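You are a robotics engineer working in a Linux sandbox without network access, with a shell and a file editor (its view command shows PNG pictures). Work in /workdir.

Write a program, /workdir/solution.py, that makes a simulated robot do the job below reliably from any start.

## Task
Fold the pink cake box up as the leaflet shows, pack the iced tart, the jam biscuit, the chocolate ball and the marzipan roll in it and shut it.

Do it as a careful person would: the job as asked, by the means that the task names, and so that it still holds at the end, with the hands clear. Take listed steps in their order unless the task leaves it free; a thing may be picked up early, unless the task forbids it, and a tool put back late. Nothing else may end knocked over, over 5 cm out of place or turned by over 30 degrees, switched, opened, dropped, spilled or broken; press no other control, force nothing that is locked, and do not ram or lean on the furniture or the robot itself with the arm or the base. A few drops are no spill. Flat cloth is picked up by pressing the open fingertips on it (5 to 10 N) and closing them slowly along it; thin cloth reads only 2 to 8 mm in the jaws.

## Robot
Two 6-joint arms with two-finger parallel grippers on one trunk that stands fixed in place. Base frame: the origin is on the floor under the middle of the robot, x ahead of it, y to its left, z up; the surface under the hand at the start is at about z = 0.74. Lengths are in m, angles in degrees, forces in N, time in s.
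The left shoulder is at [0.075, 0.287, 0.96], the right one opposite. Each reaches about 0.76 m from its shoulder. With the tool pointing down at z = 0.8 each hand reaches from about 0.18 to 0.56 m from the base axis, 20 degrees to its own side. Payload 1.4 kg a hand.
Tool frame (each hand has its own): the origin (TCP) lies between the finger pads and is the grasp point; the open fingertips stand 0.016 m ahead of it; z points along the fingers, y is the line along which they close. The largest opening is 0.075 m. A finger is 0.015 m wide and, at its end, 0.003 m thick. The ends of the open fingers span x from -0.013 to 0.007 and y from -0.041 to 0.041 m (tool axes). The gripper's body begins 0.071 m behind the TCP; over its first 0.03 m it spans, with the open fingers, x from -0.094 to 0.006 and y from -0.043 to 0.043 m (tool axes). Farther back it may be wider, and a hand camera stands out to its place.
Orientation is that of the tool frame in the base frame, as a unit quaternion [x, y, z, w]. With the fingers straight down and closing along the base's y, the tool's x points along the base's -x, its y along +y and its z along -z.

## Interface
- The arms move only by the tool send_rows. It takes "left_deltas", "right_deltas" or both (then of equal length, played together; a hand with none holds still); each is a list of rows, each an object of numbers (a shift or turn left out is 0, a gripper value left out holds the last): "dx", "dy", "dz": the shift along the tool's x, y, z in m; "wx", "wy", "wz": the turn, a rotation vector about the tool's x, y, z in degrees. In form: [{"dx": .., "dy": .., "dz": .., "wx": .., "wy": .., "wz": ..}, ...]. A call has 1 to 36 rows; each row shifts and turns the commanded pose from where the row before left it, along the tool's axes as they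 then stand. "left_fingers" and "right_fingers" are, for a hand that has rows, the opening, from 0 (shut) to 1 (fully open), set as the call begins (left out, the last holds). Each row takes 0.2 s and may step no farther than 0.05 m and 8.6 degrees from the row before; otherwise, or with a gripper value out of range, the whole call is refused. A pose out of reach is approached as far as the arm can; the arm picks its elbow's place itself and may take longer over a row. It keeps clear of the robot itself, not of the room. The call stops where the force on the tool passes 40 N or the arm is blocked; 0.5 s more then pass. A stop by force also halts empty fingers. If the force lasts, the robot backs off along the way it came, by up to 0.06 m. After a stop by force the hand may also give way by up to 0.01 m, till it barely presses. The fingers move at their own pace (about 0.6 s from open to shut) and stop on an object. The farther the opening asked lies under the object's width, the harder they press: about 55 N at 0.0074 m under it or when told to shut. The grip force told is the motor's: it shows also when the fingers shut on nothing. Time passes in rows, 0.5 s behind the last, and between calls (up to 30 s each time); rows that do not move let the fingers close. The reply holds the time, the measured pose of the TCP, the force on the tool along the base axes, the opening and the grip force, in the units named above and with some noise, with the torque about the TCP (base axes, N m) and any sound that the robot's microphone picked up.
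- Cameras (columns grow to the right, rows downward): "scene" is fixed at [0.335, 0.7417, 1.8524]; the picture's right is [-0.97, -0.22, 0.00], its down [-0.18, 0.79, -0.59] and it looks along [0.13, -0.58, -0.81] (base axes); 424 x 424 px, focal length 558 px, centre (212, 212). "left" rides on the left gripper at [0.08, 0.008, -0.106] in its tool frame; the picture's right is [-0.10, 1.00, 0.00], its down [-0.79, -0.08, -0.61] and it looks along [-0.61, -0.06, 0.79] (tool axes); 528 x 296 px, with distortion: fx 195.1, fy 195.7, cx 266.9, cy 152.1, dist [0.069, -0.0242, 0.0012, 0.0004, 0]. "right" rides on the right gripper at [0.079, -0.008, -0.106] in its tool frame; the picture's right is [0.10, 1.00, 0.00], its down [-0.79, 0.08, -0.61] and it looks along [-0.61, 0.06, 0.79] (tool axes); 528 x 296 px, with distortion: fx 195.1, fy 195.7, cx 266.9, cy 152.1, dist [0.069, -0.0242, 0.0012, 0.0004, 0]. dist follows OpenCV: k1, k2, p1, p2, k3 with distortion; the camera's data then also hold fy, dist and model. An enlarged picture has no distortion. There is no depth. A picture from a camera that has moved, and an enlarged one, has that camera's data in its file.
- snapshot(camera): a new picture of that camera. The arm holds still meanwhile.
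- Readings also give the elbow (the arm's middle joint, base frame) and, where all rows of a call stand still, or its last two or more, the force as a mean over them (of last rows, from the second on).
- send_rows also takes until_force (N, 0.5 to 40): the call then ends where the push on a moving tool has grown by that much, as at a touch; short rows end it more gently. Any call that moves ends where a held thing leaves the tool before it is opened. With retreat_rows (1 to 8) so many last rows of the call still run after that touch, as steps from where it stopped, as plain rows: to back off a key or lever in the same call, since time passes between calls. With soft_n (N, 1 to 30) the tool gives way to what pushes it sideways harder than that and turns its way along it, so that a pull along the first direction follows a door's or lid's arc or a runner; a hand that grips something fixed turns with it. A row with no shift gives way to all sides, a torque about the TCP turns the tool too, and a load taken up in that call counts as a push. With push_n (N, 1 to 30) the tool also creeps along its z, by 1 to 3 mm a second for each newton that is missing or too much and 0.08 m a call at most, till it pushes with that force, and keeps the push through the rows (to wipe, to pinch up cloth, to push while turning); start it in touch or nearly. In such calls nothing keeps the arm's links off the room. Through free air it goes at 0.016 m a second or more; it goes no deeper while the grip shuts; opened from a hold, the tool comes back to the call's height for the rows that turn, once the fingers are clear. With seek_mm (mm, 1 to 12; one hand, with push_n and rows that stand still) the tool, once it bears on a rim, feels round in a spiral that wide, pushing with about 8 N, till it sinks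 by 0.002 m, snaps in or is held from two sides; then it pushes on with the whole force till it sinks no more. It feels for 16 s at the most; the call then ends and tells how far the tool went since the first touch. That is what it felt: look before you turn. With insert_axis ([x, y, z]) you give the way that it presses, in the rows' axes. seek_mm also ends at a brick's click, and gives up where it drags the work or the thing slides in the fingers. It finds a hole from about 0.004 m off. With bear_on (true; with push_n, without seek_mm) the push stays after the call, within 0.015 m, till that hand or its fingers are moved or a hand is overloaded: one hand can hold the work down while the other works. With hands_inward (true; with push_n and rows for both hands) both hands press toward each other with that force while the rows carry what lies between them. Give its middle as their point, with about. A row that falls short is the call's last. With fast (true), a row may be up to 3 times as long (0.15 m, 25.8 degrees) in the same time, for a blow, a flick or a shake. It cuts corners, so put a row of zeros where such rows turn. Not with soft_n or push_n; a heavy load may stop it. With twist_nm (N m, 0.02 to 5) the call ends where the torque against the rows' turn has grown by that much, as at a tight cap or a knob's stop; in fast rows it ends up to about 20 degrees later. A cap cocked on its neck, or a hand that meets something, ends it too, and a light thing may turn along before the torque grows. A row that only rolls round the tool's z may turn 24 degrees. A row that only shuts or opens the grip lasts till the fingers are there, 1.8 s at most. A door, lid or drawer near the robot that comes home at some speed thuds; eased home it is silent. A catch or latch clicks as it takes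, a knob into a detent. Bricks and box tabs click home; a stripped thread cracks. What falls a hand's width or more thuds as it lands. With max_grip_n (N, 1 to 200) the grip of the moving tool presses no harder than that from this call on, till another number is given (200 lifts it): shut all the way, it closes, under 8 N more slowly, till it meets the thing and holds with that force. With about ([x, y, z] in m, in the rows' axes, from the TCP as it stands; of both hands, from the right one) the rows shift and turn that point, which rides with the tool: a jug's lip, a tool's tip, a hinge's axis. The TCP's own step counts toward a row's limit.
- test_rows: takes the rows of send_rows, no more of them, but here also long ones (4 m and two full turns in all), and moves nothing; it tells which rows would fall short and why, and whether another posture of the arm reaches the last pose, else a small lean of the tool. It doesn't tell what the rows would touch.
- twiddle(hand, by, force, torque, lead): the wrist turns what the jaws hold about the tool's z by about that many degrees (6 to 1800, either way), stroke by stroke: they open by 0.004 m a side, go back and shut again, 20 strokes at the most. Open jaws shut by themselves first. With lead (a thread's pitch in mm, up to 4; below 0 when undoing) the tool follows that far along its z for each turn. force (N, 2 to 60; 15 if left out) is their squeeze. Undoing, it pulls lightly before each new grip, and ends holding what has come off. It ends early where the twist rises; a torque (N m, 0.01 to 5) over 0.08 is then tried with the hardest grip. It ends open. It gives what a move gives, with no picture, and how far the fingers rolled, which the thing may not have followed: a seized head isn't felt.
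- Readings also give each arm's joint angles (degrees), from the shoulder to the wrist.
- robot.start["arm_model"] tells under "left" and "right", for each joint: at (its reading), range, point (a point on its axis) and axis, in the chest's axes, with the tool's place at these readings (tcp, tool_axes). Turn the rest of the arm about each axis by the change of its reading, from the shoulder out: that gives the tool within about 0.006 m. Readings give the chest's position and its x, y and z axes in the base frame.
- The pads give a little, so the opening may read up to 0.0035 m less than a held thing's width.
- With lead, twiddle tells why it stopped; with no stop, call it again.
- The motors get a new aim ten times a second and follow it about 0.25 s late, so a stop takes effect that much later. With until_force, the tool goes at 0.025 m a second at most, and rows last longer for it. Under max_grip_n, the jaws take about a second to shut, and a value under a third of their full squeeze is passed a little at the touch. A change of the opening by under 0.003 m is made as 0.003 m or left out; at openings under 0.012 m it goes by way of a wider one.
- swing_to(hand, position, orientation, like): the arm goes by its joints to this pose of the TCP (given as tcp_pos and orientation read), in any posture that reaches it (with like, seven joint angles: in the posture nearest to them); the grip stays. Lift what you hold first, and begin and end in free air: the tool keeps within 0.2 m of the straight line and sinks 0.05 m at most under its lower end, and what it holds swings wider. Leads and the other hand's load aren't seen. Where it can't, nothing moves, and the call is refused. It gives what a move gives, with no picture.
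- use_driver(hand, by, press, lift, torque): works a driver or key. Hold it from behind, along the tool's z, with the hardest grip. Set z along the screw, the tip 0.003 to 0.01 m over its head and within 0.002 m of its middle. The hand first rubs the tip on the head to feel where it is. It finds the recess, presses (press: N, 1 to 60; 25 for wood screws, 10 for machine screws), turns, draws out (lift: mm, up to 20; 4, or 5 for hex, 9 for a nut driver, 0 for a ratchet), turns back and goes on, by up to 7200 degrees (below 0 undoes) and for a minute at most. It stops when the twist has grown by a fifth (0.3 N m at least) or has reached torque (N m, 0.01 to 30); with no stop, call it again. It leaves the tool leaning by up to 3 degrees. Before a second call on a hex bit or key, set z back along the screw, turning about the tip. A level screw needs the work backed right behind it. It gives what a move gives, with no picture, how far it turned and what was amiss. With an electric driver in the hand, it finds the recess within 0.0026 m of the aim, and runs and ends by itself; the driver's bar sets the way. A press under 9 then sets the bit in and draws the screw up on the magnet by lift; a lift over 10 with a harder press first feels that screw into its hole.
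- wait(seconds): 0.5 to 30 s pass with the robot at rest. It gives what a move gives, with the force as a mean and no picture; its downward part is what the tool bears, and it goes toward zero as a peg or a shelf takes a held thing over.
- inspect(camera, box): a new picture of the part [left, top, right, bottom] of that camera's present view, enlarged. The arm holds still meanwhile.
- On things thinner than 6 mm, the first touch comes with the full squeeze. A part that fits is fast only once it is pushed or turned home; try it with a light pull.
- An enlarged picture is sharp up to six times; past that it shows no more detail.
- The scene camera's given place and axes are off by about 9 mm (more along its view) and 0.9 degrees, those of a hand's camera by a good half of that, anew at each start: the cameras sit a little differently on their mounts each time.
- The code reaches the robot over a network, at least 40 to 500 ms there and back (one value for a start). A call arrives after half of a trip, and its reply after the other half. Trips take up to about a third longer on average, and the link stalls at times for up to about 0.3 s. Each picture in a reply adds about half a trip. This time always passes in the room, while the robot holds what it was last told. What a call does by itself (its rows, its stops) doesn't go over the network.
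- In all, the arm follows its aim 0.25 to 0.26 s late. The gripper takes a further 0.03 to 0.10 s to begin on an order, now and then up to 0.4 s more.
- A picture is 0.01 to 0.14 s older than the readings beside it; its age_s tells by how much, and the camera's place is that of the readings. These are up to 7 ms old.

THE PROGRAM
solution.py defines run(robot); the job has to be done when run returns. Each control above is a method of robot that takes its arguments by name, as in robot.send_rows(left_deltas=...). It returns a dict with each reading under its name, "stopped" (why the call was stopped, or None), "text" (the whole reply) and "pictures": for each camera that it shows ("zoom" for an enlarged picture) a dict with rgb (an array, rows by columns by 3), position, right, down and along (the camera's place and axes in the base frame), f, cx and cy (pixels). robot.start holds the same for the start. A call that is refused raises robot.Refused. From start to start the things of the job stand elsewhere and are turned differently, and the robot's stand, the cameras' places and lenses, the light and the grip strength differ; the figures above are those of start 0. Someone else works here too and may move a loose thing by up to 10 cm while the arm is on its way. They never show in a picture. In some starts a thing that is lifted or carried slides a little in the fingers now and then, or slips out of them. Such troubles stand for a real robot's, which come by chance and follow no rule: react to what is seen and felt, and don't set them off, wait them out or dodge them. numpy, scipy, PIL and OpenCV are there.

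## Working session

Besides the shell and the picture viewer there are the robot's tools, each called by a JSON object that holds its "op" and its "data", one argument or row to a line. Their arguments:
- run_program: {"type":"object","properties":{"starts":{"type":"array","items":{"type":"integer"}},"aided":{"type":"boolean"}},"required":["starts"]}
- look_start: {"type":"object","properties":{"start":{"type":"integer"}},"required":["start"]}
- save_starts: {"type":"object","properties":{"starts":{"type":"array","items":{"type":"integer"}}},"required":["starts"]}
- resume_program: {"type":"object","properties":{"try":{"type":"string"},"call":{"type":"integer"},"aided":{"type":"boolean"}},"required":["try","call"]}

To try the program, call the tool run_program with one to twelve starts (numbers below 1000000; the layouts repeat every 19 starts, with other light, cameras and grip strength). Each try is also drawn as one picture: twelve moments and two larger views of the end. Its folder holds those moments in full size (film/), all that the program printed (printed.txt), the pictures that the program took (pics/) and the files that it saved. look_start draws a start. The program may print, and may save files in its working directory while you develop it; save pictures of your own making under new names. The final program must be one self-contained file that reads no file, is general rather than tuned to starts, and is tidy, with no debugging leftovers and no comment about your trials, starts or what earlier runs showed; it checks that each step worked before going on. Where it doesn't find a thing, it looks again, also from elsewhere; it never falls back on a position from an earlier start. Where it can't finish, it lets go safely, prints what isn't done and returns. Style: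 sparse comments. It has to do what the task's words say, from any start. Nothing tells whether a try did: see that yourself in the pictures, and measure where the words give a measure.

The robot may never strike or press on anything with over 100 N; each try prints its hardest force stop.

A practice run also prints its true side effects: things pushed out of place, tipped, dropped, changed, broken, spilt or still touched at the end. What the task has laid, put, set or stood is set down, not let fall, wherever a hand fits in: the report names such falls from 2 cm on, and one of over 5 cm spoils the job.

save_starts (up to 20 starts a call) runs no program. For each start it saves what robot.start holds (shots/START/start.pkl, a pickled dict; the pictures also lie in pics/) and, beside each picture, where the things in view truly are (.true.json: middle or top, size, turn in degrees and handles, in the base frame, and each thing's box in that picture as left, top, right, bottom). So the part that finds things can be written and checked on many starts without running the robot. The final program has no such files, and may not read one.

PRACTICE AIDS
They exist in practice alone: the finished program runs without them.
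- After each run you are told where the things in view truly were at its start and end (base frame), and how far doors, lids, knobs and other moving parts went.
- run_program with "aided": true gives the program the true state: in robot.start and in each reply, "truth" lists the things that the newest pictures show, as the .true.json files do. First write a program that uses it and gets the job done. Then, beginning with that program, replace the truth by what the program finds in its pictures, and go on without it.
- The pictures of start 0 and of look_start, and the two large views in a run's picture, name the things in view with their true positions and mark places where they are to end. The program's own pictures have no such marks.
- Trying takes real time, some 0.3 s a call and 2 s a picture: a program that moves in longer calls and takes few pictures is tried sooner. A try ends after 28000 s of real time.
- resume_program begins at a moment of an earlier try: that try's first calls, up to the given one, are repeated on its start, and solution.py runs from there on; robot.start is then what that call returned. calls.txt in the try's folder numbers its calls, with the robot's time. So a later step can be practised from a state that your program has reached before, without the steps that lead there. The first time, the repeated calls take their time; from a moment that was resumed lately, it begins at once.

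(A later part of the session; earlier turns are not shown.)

```bash
cd /workdir && cat src/e_fold.py
```

```text
# ---------------------------------------------------------------- folding

BACK_POSE = vec(403, 174, 75)
# For each ear, as its sweep begins and ends: the hand's heading, where it leans and how far, and the tips' height.
SWEEPS = {
    'left front ear': ((80, -40, 22, 18), (75, -125, 22, 19)),
    'left back ear': ((-68, -70, 50, 24), (-68, -70, 32, 24)),
    'right front ear': ((100, 65, 38, 18), (55, 110, 30, 20)),
    'right back ear': ((68, 70, 50, 24), (68, 70, 32, 24)),
}


def sprung(angle):
    """Where a crease comes to rest after it was held at an angle."""
    return 0.634 * angle - 5


class Folder(Hands):
    EARS = vec(370, 230, 2)

    def check_grip(self, arm, flap):
        if not 0.4 < arm.width < 8:
            raise Failure(f'the {flap} is not in the fingers')

    def pinch(self, arm, flap, edge, outward, camera_side, press=18, squeeze=16, tilt=31):
        """Bends a flat flap up: one finger stands on the panel behind it, the other takes its edge along."""
        tilted = lambda angle: rot(np.cross(outward, Z), angle) @ hand(bearing(-camera_side))
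        middle = lambda height: self.on(flap, edge, {flap: 0.85 * self.angle(flap)}) * [1, 1, 0] - 33 * outward + height * Z
        R = tilted(-1.2)
        self.hover(arm, middle(60), R)
        self.go(arm, (middle(10), R), step=15)
        self.look(arm)
        self.go(arm, (middle(CARD / 2), R), force=-5 * Z, step=5, pause=1)
        self.feel_table(arm, O, CARD / 2)
        self.go(arm, (middle(CARD / 2), R), force=-press * Z, step=5)
        self.move(arm, opening=54 - np.clip(self.angle(flap) - 8, 0, 20) / 2, max_grip_n=squeeze)
        at = pad(R, -outward, arm.width + 2)
        anchor = self.where(arm, at) * [1, 1, 0] + CARD * Z
        self.go(arm, (anchor, tilted(tilt)), force=-press * Z, at=at, swing=8)
        self.note('tilted', arm, at)
        self.go(arm, (anchor + 2 * Z, tilted(tilt)), at=at, opening=75, max_grip_n=200)
        self.go(arm, (anchor + 45 * Z, tilted(tilt / 2)), at=at)
        self.loosen(9, 2)
        self.peer(arm, middle(125), tilted(20), flap, self.angle(flap) + vec(3, 12), 4)
        self.note('rest', arm, at)

    def lift_flap(self, flap, edge, outward, camera_side, enough):
        for count in range(8):
            self.pinch(self.left, flap, edge, outward, camera_side)
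            if self.angle(flap) > enough * min(1, 1.2 - count / 10):
                return
        raise Failure(f'the {flap} does not come off the table')

    def scoop(self, arm, flap, edge, A, opening=44):
        """Slides a finger under a flap that stands off the table and grips it; returns the point held."""
        angle = np.clip(self.angle(flap) * 1.25 + 25, 50, 85)
        R = self.held(flap, edge, A, {flap: angle})[1]
        outward = np.cross(Z, PANELS[flap][2])
        at = pad(R, outward, opening) + lower_corner(R)
        self.hover(arm, self.on(flap, edge) + 15 * outward + 35 * Z, R, at=at)
        overlap = min(22, (self.on(flap, edge)[2] - 4.5) / -R[2, 2])
        under = self.on(flap, edge) + overlap * R[:, 2]
        self.go(arm, (under + 16 * outward + 10 * Z, R), at=at, opening=opening, step=15)
        self.go(arm, (under + 16 * outward, R), (under - 2 * outward, R), at=at, step=6)
        self.note('under', arm, at)
        point = edge + overlap * A[:, 2]
        self.go(arm, self.held(flap, point, A, {flap: angle}), opening=0, step=12, pause=1)
        self.expect(flap, angle, 5)
        self.loosen(4, 2)
        self.note(f'gripped {overlap:.0f} {arm.width:.2f}', arm)
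        self.check_grip(arm, flap)
        return point

    def shift_box(self, goal):
        """Carries the box by its front wall to a pose (x, y, yaw)."""
        arm, grip = self.left, self.held('front', vec(-90, 0, 0), astride(X, Y), {'front': 90})
        self.hover(arm, grip[0] + 50 * Z, grip[1])
        self.go(arm, grip, step=15)
        self.move(arm, opening=0)
        self.carry(arm, (grip[0] + 2 * Z, grip[1]), goal)
        self.go(arm, grip, force=-2 * Z)
        self.move(arm, opening=75)
        self.peer(arm, grip[0] + 70 * Z, grip[1])

    def sweep_ear(self, arm, ear, top=150, push=1.5):
        """Takes an ear round with the shut fingers until it's bent well past the right angle."""
        side, end = arm.side, 1 if 'back' in ear else -1
        start = min(self.angle(ear), 90) - 8
        first, last = vec(*SWEEPS[ear][0]), vec(*SWEEPS[ear][1])

        def pose(angle):
            *axes, height = first + (last - first) * np.clip((angle - 20) / 90, 0, 1)
            return self.on(ear, vec((HALF_DEPTH + height) * end, 130.5 * side, -11), {ear: angle}), \
                hand(axes[0], heading(axes[1]), axes[2])

        def inward(angle):
            return unit(self.on(ear, Z, {ear: angle}) - self.on(ear, O, {ear: angle}))

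        tip, R = pose(start)
        self.hover(arm, tip - 60 * R[:, 2], R)
        self.go(arm, (tip - 50 * R[:, 2], R), opening=0, pause=1)
        self.go(arm, (tip, R), step=12)
        self.note('behind', arm)
        self.move(arm, *[self.aim(arm, *pose(a), push * min(a / 90, 1) * inward(a)) for a in np.linspace(start + 10, top, 14)], step=10)
        self.note('swept', arm)
        self.wait(6)
        self.note('held', arm)
        self.go(arm, *map(pose, np.linspace(top, 80, 5)))
        tip, R = pose(80)
        self.go(arm, (tip + 60 * Z, R))
        wall = PANELS[ear][0]
        self.expect(wall, self.angle(wall) - 4, 4)
        self.loosen(2, 1)
        self.peer(arm, vec(30 - 20 * end, 110 * side, 130), hand(-68 * side, heading(-70 * side), 25), ear, (86, 3), 3)
        self.note('rest', arm)
        return self.angle(ear) > 45

    def fold_ear(self, arm, ear):
        if not any(self.sweep_ear(arm, ear) for _ in range(3)):
            raise Failure(f'the {ear} does not fold in')

    def fold_front(self):
        """Stands the front wall up, turns the box by it to where the wrist has room, and bends it well over."""
        arm = self.left
        for side in (1,) if self.state[2] > -12 else (-1, 1):
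            edge, A = vec(-110.5, 30 * side, 0), astride(X, side * Y)
            if self.angle('front') < 36:
                self.lift_flap('front', edge, -X, side * Y, 36)
            point = self.scoop(arm, 'front', edge, A)
            at = lambda angle: self.held('front', point, A, {'front': angle})
            self.go(arm, *map(at, np.linspace(self.angle('front'), 90, 3)), force=-8 * Z, step=10)
            self.expect('front', 90, 3)
            self.carry(arm, (self.where(arm) + 3 * Z, at(90)[1]), BACK_POSE if side > 0 else vec(370, 240, 22))
            self.note('carried', arm)
            top = 145 if side > 0 else 100
            self.go(arm, *map(at, np.linspace(90, top, 12)), force=-10 * Z, step=10)
            self.note('over', arm)
            self.wait(8)
            self.go(arm, *map(at, np.linspace(top, 90, 6)), force=-4 * Z)
            self.move(arm, opening=75)
            self.withdraw(arm)
            self.expect('front', sprung(top), 2)
            self.look(arm)
            self.note('front done', arm)

    def fold_back(self):
        """Takes the lid round by its wing, and the back wall with it, while the other hand holds the floor down."""
        arm, A = self.left, astride(-Y, -X, -20)
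        self.lift_flap('left wing', vec(180, 125.5, 0), Y, -X, 20)
        self.pin(self.right, vec(-10, -40, 0), hand(0, X, 30), 17)
        point = self.scoop(arm, 'left wing', vec(166, 125.5, 0), A)
        at = lambda back, lid: self.held('left wing', point, A, {'back': back, 'lid': lid, 'left wing': 65})
        lid = lambda back: np.interp(back, [0, 25, 50, 90, 120, 144], [0, -30, -55, -70, -76, -80])
        self.move(arm, *[self.aim(arm, *at(b, lid(b)), (5 + (b > 75)) * rot(Y, -b) @ Z) for b in np.linspace(0, 144, 16)], step=8)
        self.note('over', arm)
        self.wait(12)
        self.note('held', arm)
        self.go(arm, *[at(90 + 54 * s, -42 - 38 * s) for s in (0.75, 0.5, 0.25, 0)], step=10)
        tip, R = at(90, -42)
        self.move(arm, opening=50)
        self.go(arm, (tip - 40 * R[:, 2], R))
        self.move(arm, opening=75)
        for flap, angle, doubt in (('back', 76, 5), ('lid', -37, 6), ('left wing', 35, 4),
                                   ('left back ear', -3, 4), ('right back ear', -3, 4)):
            self.expect(flap, angle, doubt)
        self.loosen(7, 3)
        self.look(arm)
        self.note('back done', arm)
        self.withdraw(self.right)
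        self.park(self.right)

    def fold_ears(self):
        left, right = self.arms
        self.shift_box(self.EARS)
        self.park(left)
        self.pin(right, vec(10, -50, 0), hand(-30, heading(30), 30))
        for ear in ('left front ear', 'left back ear'):
            self.fold_ear(left, ear)
        self.withdraw(right)
        self.park(right)
        self.pin(left, vec(0, 50, 0), hand(-75, heading(-90), 35))
        for ear in ('right front ear', 'right back ear'):
            self.fold_ear(right, ear)

    def stand_front(self, arm):
        """Nudges the front wall upright, so that its ears sink below the side walls' tops."""
        R = hand(70, Y, 25)
        outside = lambda gap, z=35: (vec(-HALF_DEPTH - 4 - gap, -45, z), R)
        self.travel(arm, self.aim(arm, *outside(25, 75)), 0)
        self.go(arm, outside(25), step=15)
        self.go(arm, outside(0), force=2 * X, step=6, pause=3)
        self.note('stood', arm)
        self.go(arm, outside(15), outside(15, 75))
        self.expect('front', 86, 3)

    def fold_right_side(self):
        left, right = self.arms
        self.stand_front(right)
        self.lift_side(right)
        self.raise_side(right)
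        self.withdraw(left)
        self.hold_ear(left)
        self.loosen(5, 3)
        self.hover(right, vec(-5, -150, 105), hand(0, X, 15))
        self.roll_side(right)
        if not self.lock_side(right):
            raise Failure('the right tabs do not click')
        self.withdraw(left, opening=34)
        self.loosen(3, 2)

    def fold_left_side(self):
        left, right = self.arms
        self.lift_side(left)
        self.raise_side(left)
        self.roll_side(left)
        if not self.lock_side(left):
            raise Failure('the left tabs do not click')
        self.leave_wall(left)
        for flap, angle, doubt in (('left wing', 15, 12), ('right wing', 0, 8), ('lid', -41, 8), ('tuck', 0, 4)):
            self.expect(flap, angle, doubt)
        self.loosen(3, 2)
        self.peer(left, vec(20, 110, 170), hand(0, X, 30))
        self.leave_wall(right)
        self.park(right)

    def leave_wall(self, arm):
        self.go(arm, (self.where(arm), hand(0, X, 15)))
        self.move(arm, opening=30)
        self.withdraw(arm)
        self.move(arm, opening=75)

    def lift_side(self, arm):
        for slant in (3, 6, 1, 4, 8):
            self.lift_edge(arm, slant)
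            if self.on(arm.name + ' inner', vec(0, 197 * arm.side, 0))[2] > 15:
                return
        raise Failure(f'the {arm.name} side does not come off the table')

    def lift_edge(self, arm, slant, push=8):
        """Raises a side flap's free edge by pushing a pad against it and drawing it up."""
        side, name = arm.side, arm.name
        inward = -side * Y

        def aim(y, z, force=O, tilt=slant):
            R = rot(X, -tilt * side) @ hand(0, X, tilt / 2)
            return self.aim(arm, vec(0, y * side, z), R, force, pad(R, side * Y))

        R = rot(X, -8 * side) @ hand(0)
        at = pad(R, side * Y)
        self.hover(arm, vec(0, 205 * side, 70), R, at=at)
        self.move(arm, aim(203, 14), step=15)
        self.look(arm)
        self.move(arm, aim(202, 0, -8 * Z), aim(197, 0, push * inward - 8 * Z), aim(197, 0, push * inward - 3 * Z), step=4)
        self.move(arm, aim(197, 5, push * inward + Z), step=2)
        self.move(arm, aim(193, 18, 3.5 * inward + Z), aim(177, 37, 2.5 * inward + Z, 6), aim(150, 50, 2 * inward + Z, 12), step=5)
        self.note('lifted', arm, at)
        self.wait(2)
        self.move(arm, aim(190, 50, O, 12), aim(215, 70, O, 12))
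        for part, angle, doubt in (('outer', 1, 1.5), ('top', 33, 10), ('inner', 6, 4)):
            self.expect(f'{name} {part}', angle, doubt)
        self.look(arm, name + ' top', (35, 15, 0), 7)
        self.note('rest', arm, at)

    def raise_side(self, arm):
        """Takes the outer wall up with a pad under the inner one and holds it till its crease has set."""
        side, name = arm.side, arm.name
        R = rot(X, -35 * side) @ hand(0, X, 10)
        at = pad(R, side * Y, 56)
        aim = lambda y, z, force=O: self.aim(arm, vec(0, y * side, z), R, force, at)

        def arc(angle, force=1.5):
            y, z, _ = vec(91, 0, 0) + 69 * heading(angle)
            return aim(y, z, force * rot(X, side * angle) @ Z)

        _, y, z = np.abs(self.on(name + ' inner', vec(0, 197.2 * side, 0)))
        low = max(z - 26, 4)
        y -= 0.7 * (z - low)
        self.move(arm, aim(y + 32, low + 25), aim(y + 16, low), opening=56, step=12)
        self.note('before', arm, at)
        self.move(arm, aim(y, low), *map(arc, (16, 30)), step=5)
        self.note('under', arm, at)
        self.move(arm, *map(arc, (45, 60, 75, 88, 97)), step=7)
        self.note('up', arm, at)
        self.wait(6)
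        self.move(arm, arc(75, 0), arc(50, 0), aim(175, 60), aim(205, 80))
        for part, angle, doubt in (('outer', 47, 6), ('top', 31, 5), ('inner', 7, 3)):
            self.expect(f'{name} {part}', angle, doubt)
        self.look(arm)
        self.note('rest', arm, at)

    def hold_ear(self, arm, lean=35):
        """Holds the back wall by its ear, just short of upright: any farther and it gets under the side wall's top."""
        final = vec(26, 88 * arm.side, 24), hand(0, X, lean)

        def pose(back):
            Q = rot(-Y, back - 90)
            return HALF_DEPTH * X + Q @ (final[0] - HALF_DEPTH * X), Q @ final[1]

        tip, R = pose(min(self.angle('back'), 85))
        self.hover(arm, tip - 55 * R[:, 2], R)
        self.go(arm, (tip - 45 * R[:, 2], R), opening=34, pause=1)
        self.go(arm, (tip, R), step=12)
        self.move(arm, opening=0)
        self.note('ear gripped', arm)
        self.move(arm, self.aim(arm, *pose(82), -3 * Z), self.aim(arm, *pose(91), -6 * Z), step=5, pause=1)
        self.go(arm, (self.where(arm) + pose(87)[0] - pose(92)[0], pose(87)[1]), step=3, pause=2)
        self.expect('back', 87, 2)
        self.note('ear down', arm)

    def fork_wall(self, arm, y, z, tilt, opening):
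        """The pose astride a side wall that has the outer fingertip at (y, z)."""
        R = rot(X, -arm.side * tilt) @ hand(0, X, 15)
        return vec(-8, arm.side * y, z) - R @ pad(R, arm.side * Y, opening), R

    def roll_side(self, arm):
        """Takes the flap over the ears with one finger while the other backs the outer wall."""
        forks = lambda *stages: [self.fork_wall(arm, *stage, 48) for stage in stages]
        self.go(arm, *forks((212, 76, 30), (202, 48, 30)), opening=48)
        self.note('behind', arm)
        self.go(arm, *forks((180, 50, 30), (149, 58, 35), (114, 56, 40)), step=8)
        self.note('115', arm)
        self.go(arm, *forks((102, 47, 42), (96, 41, 34), (93, 35, 24)), step=5)
        self.note('180', arm)
        self.go(arm, self.fork_wall(arm, 91, 36, 19, 37), opening=37, step=5, max_grip_n=30)
        self.note('narrow', arm)

    def lock_side(self, arm):
        """Strokes the inner wall down, squeezes its tabs over their slots and drags them home with a light grip."""
        self.clicks = 0
        self.go(arm, self.fork_wall(arm, 90, 36, 12, 26), opening=26, step=5, max_grip_n=30, pause=1)
        self.go(arm, self.fork_wall(arm, 89, 28, 3, 26), self.fork_wall(arm, 89, 20, 0, 26), force=-2 * Z, step=4, pause=1)
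        self.note('stroked', arm)
        y = 91.5
        for height in (20, 26, 26, 14, 26, 26):
            self.go(arm, self.fork_wall(arm, y, height, 0, 15), opening=15, step=6, pause=1, max_grip_n=200)
            self.go(arm, self.fork_wall(arm, y, height, 0, 6), force=-2 * Z, opening=0, max_grip_n=18, pause=3)
            self.note('squeezed', arm)
            if arm.width > 8:
                self.move(arm, opening=0, max_grip_n=200, pause=1)
                self.note('hard', arm)
            y, z = np.abs(self.where(arm)[1:]) + (3, 0)
            self.move(arm, opening=0, max_grip_n=7, pause=2)
            self.move(arm, self.aim(arm, *self.fork_wall(arm, y, z, 0, 6), -7 * Z),
                      self.aim(arm, *self.fork_wall(arm, y, 5, 0, 6), -13 * Z), step=5, pause=3)
            self.note('slid', arm)
            if self.clicks:
                break
            self.go(arm, self.fork_wall(arm, y, 4, 0, 6), opening=15, max_grip_n=200)
        self.move(arm, opening=0, max_grip_n=200)
        for part in ('outer', 'top', 'inner', 'front ear', 'back ear'):
            self.expect(f'{arm.name} {part}', 90, 0.5)
            self.fixed.add(f'{arm.name} {part}')
        self.expect('front', 87, 1.5)
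        self.expect('back', 88, 1.5)
        return self.clicks > 0
```

```bash
cd /workdir && cat src/f_pack.py src/g_shut.py
```

```text
# ---------------------------------------------------------------- packing; cakes are kept track of in the base frame

GRIP_HEIGHT, CAKE_GRIP = 2, 4.5
PACK_POSE = vec(335, 140, 38)
TRAY_VIEWS = ((420, -230, 80), (470, -190, 0), (330, -200, 0), (420, -120, 80), (420, -330, 70), (400, 20, 60))
Plan = namedtuple('Plan', 'room lean take give goal')


def leaning(yaw, lean):
    return hand(yaw, heading(yaw), lean)


def arm_room(arm, tip, R):
    """How far a pose in the base frame is from the joints' ends (degrees) and from the robot's body (2 mm)."""
    joints = inverse(arm.side, tip, R)
    balls, radii = arm_balls(arm.side, joints)[3:], BALL_RADII[3:]
    return min(joint_margin(joints), np.min(balls[:, 0] - radii - np.where(balls[:, 2] - radii < 905, 164, 125)) / 2)


def cake_outline(name, find):
    cake = CAKES[name]
    ends = [O] if find.axis is None else [20 * heading(find.axis), -20 * heading(find.axis)]
    return np.vstack([find.foot + end + cake.width / 2 * RING + 0.7 * cake.height * Z for end in ends])


class Packer(Folder):
    def spot(self, name, share=1):
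        return vec(*self.state[:2], FLOOR) + share * rot(Z, self.state[2]) @ vec(*CAKES[name].spot, 0)

    def inside_box(self, point):
        o, B = box_frame(self.state)
        return np.all(np.abs((point - o) @ B)[:2] < (HALF_DEPTH, HALF_WIDTH))

    def sight(self, name, picture, around, reach):
        """The best match for a cake on the tray or the table near a place, or in the box."""
        camera, others = self.right.camera(self.state), [find.foot for find in self.cakes.values()] + [O]
        finds = [Find(0, around, None)]
        for level, centre, span, doubt in ((TRAY, around, reach, 0), (TABLE, around, reach, 0.08), (FLOOR, self.state, 90, 0.08)):
            find = find_cake(picture, *camera, name, vec(*centre[:2], level), span)
            if self.inside_box(find.foot) == (level == FLOOR) and cdist([find.foot], others).min() > 36:
                finds.append(find._replace(score=find.score - doubt))
        return max(finds, key=attrgetter('score'))

    def survey_cakes(self, name):
        """Searches for the cakes from above until the one named is found."""
        for _ in TRAY_VIEWS:
            x, y, yaw = TRAY_VIEWS[self.surveys % len(TRAY_VIEWS)]
            self.surveys += 1
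            self.travel(self.right, within_reach(-1, vec(x, y, 940), leaning(yaw, -12)), 75)
            picture = self.snapshot(self.right)
            for (sure, near), each in product(((0.66, np.inf), (0.53, 190)), CAKES):
                if each not in self.cakes:
                    find = self.sight(each, picture, vec(420, y + 30, TABLE), 270)
                    if find.score > sure and cdist([find.foot], self.places + [O]).min() < near:
                        self.cakes[each] = find
                        self.places += [find.foot] * int(find.foot[2] == TRAY)
            if name in self.cakes:
                return
        raise Failure(f'the {name} is not to be found')

    def plan(self, name, goals, headings):
        """The lean, the goal and the headings at both ends that leave the right hand most room."""
        cake, find, (o, B) = CAKES[name], self.cakes[name], box_frame(self.state)
        card = o + np.r_[self.rim(), place(self.state[ANGLES], FACE, FACE_OWNER)[0]] @ B.T
        things = np.vstack([card[card[:, 2] > TABLE + 4]] + [cake_outline(*item) for item in self.cakes.items() if item[0] != name])

        def room(foot, yaw, lean, opening):
            R, tip = leaning(yaw, lean), foot + GRIP_HEIGHT * Z
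            least = min(arm_room(self.right, tip, R), arm_room(self.right, tip + 70 * Z, R),
                        *[2 * hand_distance((things - tip - rise * Z) @ R, opening).min() + 12 for rise in (0, 30)])
            return min(least, 12) + least / 20

        plans = []
        for lean in range(-20, 45, 4):
            yaws = range(-120, 131, 10) if find.axis is None else (find.axis, find.axis + 180)
            here, take = max((room(find.foot, yaw, lean, min(75, cake.width + 26)), yaw) for yaw in yaws)
            for goal in goals:
                there, give = max((room(goal, yaw, lean, cake.width + 4), yaw) for yaw in headings)
                plans.append(Plan(min(here, there) - abs(lean - 22) / 10, lean, take, give, goal))
        return max(plans, key=attrgetter('room'))

    def next_move(self, name):
        """Plans a cake's way into the box, or else to a handier place on the tray."""
        turns = np.arange(-30, 61, 10) if self.cakes[name].axis is None else 90
        plans = [self.plan(name, [self.spot(name)], np.atleast_1d(self.state[2] + turns))]
        if plans[0].room < 1:
            taken = [find.foot for find in self.cakes.values()]
            free = [goal for goal in self.places + [vec(*np.mean(self.places, 0)[:2], TRAY)] if cdist([goal], taken).min() > 60]
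            plans += [self.plan(name, free, range(-90, 91, 30))] if free else []
        return max(plans, key=attrgetter('room'))

    def recheck(self, name, reach, sure=0.6):
        """Looks at a cake again; tells whether it still stands about where it was thought to."""
        before = self.cakes.pop(name)
        picture = self.snapshot(self.right)
        find = find_cake(picture, *self.right.camera(self.state), name, before.foot, reach)
        if find.score < sure:
            find = max(find, self.sight(name, picture, before.foot, 120), key=attrgetter('score'))
        self.note(f'saw {find.score:.2f} {(find.foot - before.foot)} {find.axis}')
        if find.score < min(sure, 0.52):
            return False
        self.cakes[name] = find
        return np.linalg.norm(find.foot - before.foot) < reach

    def holding(self, name):
        return 0.65 * CAKES[name].width < self.right.width < CAKES[name].width + 2

    def pick(self, name, plan):
        """Takes a cake up by its sides; returns the tool's point at its foot, or None."""
        arm, cake = self.right, CAKES[name]
        corner = lower_corner(leaning(0, plan.lean))

        def aim(height, force=O):
            _, foot, axis = self.cakes[name]
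            yaw = plan.take if axis is None else plan.take + wrap(axis - plan.take, 180)
            R = leaning(yaw, plan.lean)
            return self.aim_world(arm, foot + heading(yaw) + (height - R[2] @ corner) * Z, R, force)

        self.travel(arm, aim(80), 75)
        if not self.recheck(name, 40):
            return None
        self.move(arm, aim(52), step=15)
        if not self.recheck(name, 15):
            return None
        (eye, axes), find = arm.camera(self.state), self.cakes[name]
        ray = axes.T @ (find.foot + 15 * Z - eye)
        self.move(arm, aim(52), aim(8), step=10, opening=min(75, cake.width + 26))
        self.move(arm, aim(0, -6 * Z), step=4, pause=1)
        self.feel_table(arm, corner, find.foot[2] - TABLE)
        eye, axes = arm.camera(self.state, arm.looked_from)
        middle = eye + axes @ ray * (find.foot[2] + 15 - eye[2]) / (axes[2] @ ray)
        self.cakes[name] = find._replace(foot=vec(*middle[:2], find.foot[2]))
        self.move(arm, aim(GRIP_HEIGHT), step=5, pause=1)
        self.note(f'before {self.cakes[name].foot - self.pose(arm)[0]}')
        self.move(arm, opening=0, max_grip_n=CAKE_GRIP, pause=6)
        tip, R = self.pose(arm)
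        along, offset = unit(R[:, 0] * [1, 1, 0]), self.cakes[name].foot - tip
        foot = R.T @ (np.clip(offset @ along, -2, 4) * along + offset[2] * Z)
        self.note(f'offset {offset @ along:.1f} {offset @ R[:, 1]:.1f} {offset[2]:.1f}')
        self.note(f'grip {foot}', arm)
        if self.holding(name):
            self.move(arm, aim(30), step=12)
        return foot if self.holding(name) else None

    def put(self, name, plan, foot):
        """Carries a cake over and sets it down; tells whether it stayed in the fingers till then."""
        arm, packing = self.right, self.inside_box(plan.goal)
        R = leaning(plan.give, plan.lean)
        goal = lambda share=1: self.spot(name, share) if packing else plan.goal
        aim = lambda height, share=1: self.aim_world(arm, goal(share) + height * Z, R, at=foot)
        for _ in range(3):
            above = aim(62 if packing else 40)
            self.move(arm, *self.transit(arm, above, 62 if packing else 40), step=25, swing=7)
            if not self.holding(name):
                return False
            if not packing:
                break
            if not self.look(arm):
                raise Failure('the box is lost from sight')
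            if np.linalg.norm(aim(62)[0] - above[0]) < 15:
                break
        self.move(arm, aim(62 if packing else 40), aim(30), step=8, pause=1)
        self.snapshot(arm)
        for share in (1, 0.85, 0.7):
            self.move(arm, aim(30, share), aim(-2, share), step=6, pause=1)
            self.note('down', arm, foot)
            if self.where(arm, foot)[2] < goal()[2] - TABLE + 5:
                break
        held = self.holding(name)
        self.move(arm, opening=CAKES[name].width + 4, max_grip_n=200, pause=1)
        self.move(arm, aim(85, share), step=12)
        self.move(arm, opening=75)
        self.cakes[name] = Find(1, goal(share), None if self.cakes[name].axis is None else plan.give)
        return held

    def pack_cake(self, name):
        for _ in range(7):
            if name not in self.cakes:
                self.survey_cakes(name)
            if np.linalg.norm(self.cakes[name].foot - self.spot(name)) < 21:
                return
            plan = self.next_move(name)
            self.note(f'{name} plan {np.rint(plan[:4])}')
            foot = self.pick(name, plan)
            if foot is not None and self.put(name, plan, foot):
                self.recheck(name, 14, 0.3)
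            elif self.right.width < 74:
                self.move(self.right, opening=min(75, CAKES[name].width + 20), max_grip_n=200)
                self.cakes.pop(name, None)
        raise Failure(f'the {name} does not get into the box')


# ---------------------------------------------------------------- the lid

SIDE_CLAMP = 'lid', vec(168, 72, 0), astride(-Y, X, -30)
FORK = 'lid', vec(201, -5, 7), astride(-X, -Y, -45)
LID_POSE, SHUT_POSE = vec(358, 140, 11), vec(420, 130, 22)


class Closer(Packer):
    def frame(self, flap, angle):
        return panel_frames(self.angles({flap: angle}))[flap]

    def in_box(self, arm):
        return self.where(arm), box_frame(self.state)[1].T @ self.pose(arm)[1]

    def other(self, arm):
        return self.left if arm is self.right else self.right

    def bend_wing(self, arm, R, turning, top):
        """Takes a wing round with the shut fingers, pushing as hard as it takes while the hand that holds the lid
        pushes back. Returns the angle reached and a function that gives both hands' commands for other angles."""
        wing, inward, holder = arm.name + ' wing', -arm.side * Y, self.other(arm)

        def pose(angle):
            (o, F), Q = self.frame(wing, angle), rot(Z, turning * angle / top) @ R
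            along = F.T @ Q[:, 2]
            behind = 4 - 12 * min(0, along[2]) / max(along @ inward, 0.45)
            return o + F @ vec(180, 113 * arm.side, -behind), Q

        def commands(angle, share, grip):
            (point, Q), force = pose(angle), share * self.frame(wing, angle)[1] @ push
            return {arm: [self.aim(arm, point, Q, force)],
                    holder: [self.aim(holder, point, grip[1], -force - 1.5 * Z, grip[1].T @ (point - grip[0]))]}

        start = min(self.angle(wing), 80) - 14
        tip, Q = pose(start)
        self.hover(arm, tip - 60 * Q[:, 2], Q)
        self.note('hover', arm)
        tip, Q = pose(start)
        self.go(arm, (tip - 50 * Q[:, 2], Q), opening=0, pause=1)
        self.go(arm, (tip, Q), step=12)
        grip, goal, push, lag = self.in_box(holder), start + 14, O, 0
        for _ in range(14):
            step = min(top - goal, np.clip((24 if goal < 85 else 15) - lag, 0, 24))
            push = push + 2 * Z * np.clip(90 - goal, 0, step) / 90
            goal += step
            self.run(commands(goal, 1, grip), step=10)
            origin, H = self.in_box(holder)
            finger = grip[0] + grip[1] @ H.T @ (self.where(arm) - origin)
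            miss = self.frame(wing, goal)[1].T @ (pose(goal)[0] - finger)
            lag = np.degrees(miss[2] / 33)
            self.note(f'goal {goal:.0f} lag {lag:.0f} dr {miss @ inward:.0f} push {push}', arm)
            if goal - lag > top - 4 or push[2] > 5:
                break
            push = push + 0.08 * (miss[2] * Z + (miss @ inward) * inward)
        return goal - lag, commands

    def fold_right_wing(self, top=148):
        arm = self.right
        angle, commands = self.bend_wing(arm, hand(45, heading(60), 65), -30, top)
        self.wait(6)
        self.note('held', arm)
        grip = self.held(*SIDE_CLAMP)
        for back, share in ((top - 20, 0.4), (top - 45, 0.1), (65, 0)):
            self.run(commands(back, share, grip))
        self.withdraw(arm, 60)
        self.move(arm, opening=75)
        self.loosen(5, 3)
        self.expect('lid', self.angle('lid'), 3)
        self.expect('right wing', 0.634 * angle - 5, 4)
        self.look(arm)
        self.note('rest', arm)

    def crease_left_wing(self, top=92):
        """Takes the wing's first spring out in a grip; pushed instead, it would turn the box in the fork."""
        arm, A = self.left, astride(-Y, -X, -40)
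        at = lambda angle, out=0: self.held('left wing', vec(175, 108, 0) - out * A[:, 2], A, {'left wing': angle})
        self.hover(arm, *at(self.angle('left wing'), 80))
        start = self.angle('left wing')
        self.go(arm, at(start, 60), opening=45)
        self.go(arm, at(start), step=15)
        self.move(arm, opening=0)
        self.note('gripped', arm)
        self.check_grip(arm, 'left wing')
        self.go(arm, *map(at, np.linspace(start, top, 8)), step=10)
        self.note('over', arm)
        self.wait(5)
        self.go(arm, at(75), at(55))
        self.move(arm, opening=25)
        self.go(arm, at(55, 60))
        self.move(arm, opening=75)
        self.expect('left wing', sprung(top), 6)
        self.loosen(4, 4)
        self.look(arm)
        self.note('rest', arm)

    def guide_left_wing(self):
        """Holds the wing in while the other hand lowers the lid, until the wall has taken it."""
        arm = self.left
        _, commands = self.bend_wing(arm, hand(90, heading(-75), 50), 0, 106)
        paths = {arm: [], self.right: []}
        for lid in np.linspace(self.angle('lid'), 54, 16):
            self.expect('lid', lid, 3)
            for each, command in commands(106, 1, self.held(*FORK)).items():
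                paths[each] += command
        self.run(paths, pause=1)
        self.note('guided', arm)
        self.withdraw(arm, 50)
        self.loosen(5, 4)
        self.peer(arm, vec(-10, 80, 190), hand(0, X, 5), 'left wing', (88, 55, 20), 3)
        self.note('checked', arm)
        return self.angle('left wing') > 76

    def lower_lid(self):
        for _ in range(3):
            if self.angle('left wing') < 40:
                self.crease_left_wing()
            if self.guide_left_wing():
                self.steer_lid(self.right, FORK, 58, SHUT_POSE)
                self.right.trim()
                self.note('lowered', self.right)
                return
            self.steer_lid(self.right, FORK, -3, LID_POSE)
        raise Failure('the left wing does not go inside the wall')

    def crease_tuck(self, top=105):
        """Bends the tuck over in a firm grip while the other hand takes the lid back."""
        arm, grip = self.right, ('tuck', vec(249, -48, 0), astride(-X, -Y, -60))
        self.hover(arm, vec(20, -150, 160), hand(45, heading(60), 60))
        self.note('hover', arm)
        tip, R = self.held(*grip)
        self.go(arm, (tip - 75 * R[:, 2], R))
        self.go(arm, (tip, R), opening=50, step=15)
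        self.move(arm, opening=0, max_grip_n=200)
        self.note('gripped', arm)
        start = self.angle('lid'), self.angle('tuck')

        def swing(first, last, count):
            shapes = [{'lid': lid, 'tuck': tuck} for lid, tuck in np.linspace(first, last, count)]
            self.run({arm: [self.aim(arm, *self.held(*grip, shape)) for shape in shapes],
                      self.left: [self.aim(self.left, *self.held(*SIDE_CLAMP, shape), -1.5 * Z) for shape in shapes]})

        swing(start, (-20, top), 20)
        self.note('swung', arm)
        self.wait(6)
        self.note('held', arm)
        swing((-20, top), (-5, 60), 8)
        self.move(arm, opening=40)
        self.withdraw(arm, 70)
        self.move(arm, opening=75)
        self.loosen(5, 3)
        self.expect('lid', -5, 3)
        self.expect('tuck', 60, 4)
        self.note('rest', arm)

    def fork(self, out=0, up=0):
        """The pose astride the lid and the folded tuck; the hand doesn't follow a lid that is nearly shut."""
        F = self.frame('lid', min(self.angle('lid'), 58))[1]
        return self.on('lid', FORK[1]) + F @ vec(out, 0, -up), F @ FORK[2]

    def fork_tuck(self):
        """Comes down on the tuck with one finger while the other passes behind the lid; the tuck's spring is the grip."""
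        arm = self.right
        self.hover(arm, *self.fork(88))
        self.note('hover', arm)
        along = -self.frame('lid', self.angle('lid'))[1][:, 0]
        self.go(arm, self.fork(48), opening=40, step=15, pause=1)
        self.note('above', arm)
        for out, force in ((33, 1.5), (18, 2.5), (3, 2.5)):
            self.go(arm, self.fork(out), force=force * along, step=8)
            self.note(f'down {out}', arm)
        self.go(arm, self.fork(), force=1.5 * along, opening=17, max_grip_n=200, pause=3)
        self.expect('tuck', 150, 4)
        self.note('squeezed', arm)

    def steer_lid(self, arm, grip, lid, goal):
        """Takes the box to a pose and its lid to an angle with the hand that holds the lid."""
        start, path = np.r_[self.state[BOX], self.angle('lid')], []
        for share in np.linspace(0, 1, 5):
            *self.state[BOX], angle = start + share * (np.r_[goal, lid] - start)
            path.append(self.aim(arm, *self.held(*grip, {'lid': angle}), -1.5 * Z))
        self.move(arm, *path, step=12, swing=5, pause=1)
        self.expect('lid', lid, 4)
        self.loosen(8, 3)

    def clamp_lid(self):
        arm = self.left
        outside = lambda d: self.held('lid', SIDE_CLAMP[1] + d * vec(0.15, 1, 0) + 6 * Z, SIDE_CLAMP[2])
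        self.hover(arm, *outside(85))
        self.note('hover', arm)
        self.go(arm, outside(50), outside(0), step=15)
        self.go(arm, self.held(*SIDE_CLAMP), opening=0, pause=3)
        self.expect('left wing', 0, 1)
        self.note('clamped', arm)

    def shut_lid(self):
        arm, R = self.left, hand(-45, heading(-60), 22)
        on_lid = lambda angle, gap=0: (self.on('lid', vec(182, 55, -CARD - gap), {'lid': angle}), R)
        self.hover(arm, on_lid(60)[0] + 60 * Z, R)
        self.note('hover', arm)
        angle = 162 - self.angle('back')
        self.expect('lid', angle, 2)
        self.run({arm: [self.aim(arm, *on_lid(angle, 35))], self.right: [self.aim(self.right, *self.fork(), -Z)]}, openings={arm: 0}, step=10, pause=1)
        self.note('low', self.right)
        self.go(arm, on_lid(angle), force=-2 * Z, step=10)
        self.note('on lid', arm)
        self.go(self.right, self.fork(2, 5), opening=27, pause=1)
        self.note('opened', self.right)
        for out in (12, 24, 40):
            self.expect('lid', angle + out / 8, 2)
            self.run({arm: [self.aim(arm, *on_lid(angle + out / 8), -2 * Z)], self.right: [self.aim(self.right, *self.fork(out, 5))]}, step=8)
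            self.note(f'out {out}', self.right)
        self.go(self.right, self.fork(55, 35))
        self.note('right off', self.right)
        self.go(arm, on_lid(85), force=-2 * Z, step=6)
        self.note('85', arm)
        self.go(arm, on_lid(90), force=-6 * Z, step=6)
        self.note('90', arm)
        self.wait(8)
        self.note('held', arm)
        self.go(arm, on_lid(90), on_lid(85), on_lid(70), on_lid(50), step=6)
        self.note('up', arm)
        for flap, angle in (('lid', 91), ('tuck', 95), ('left wing', 89), ('right wing', 89)):
            self.expect(flap, angle, 2)
```

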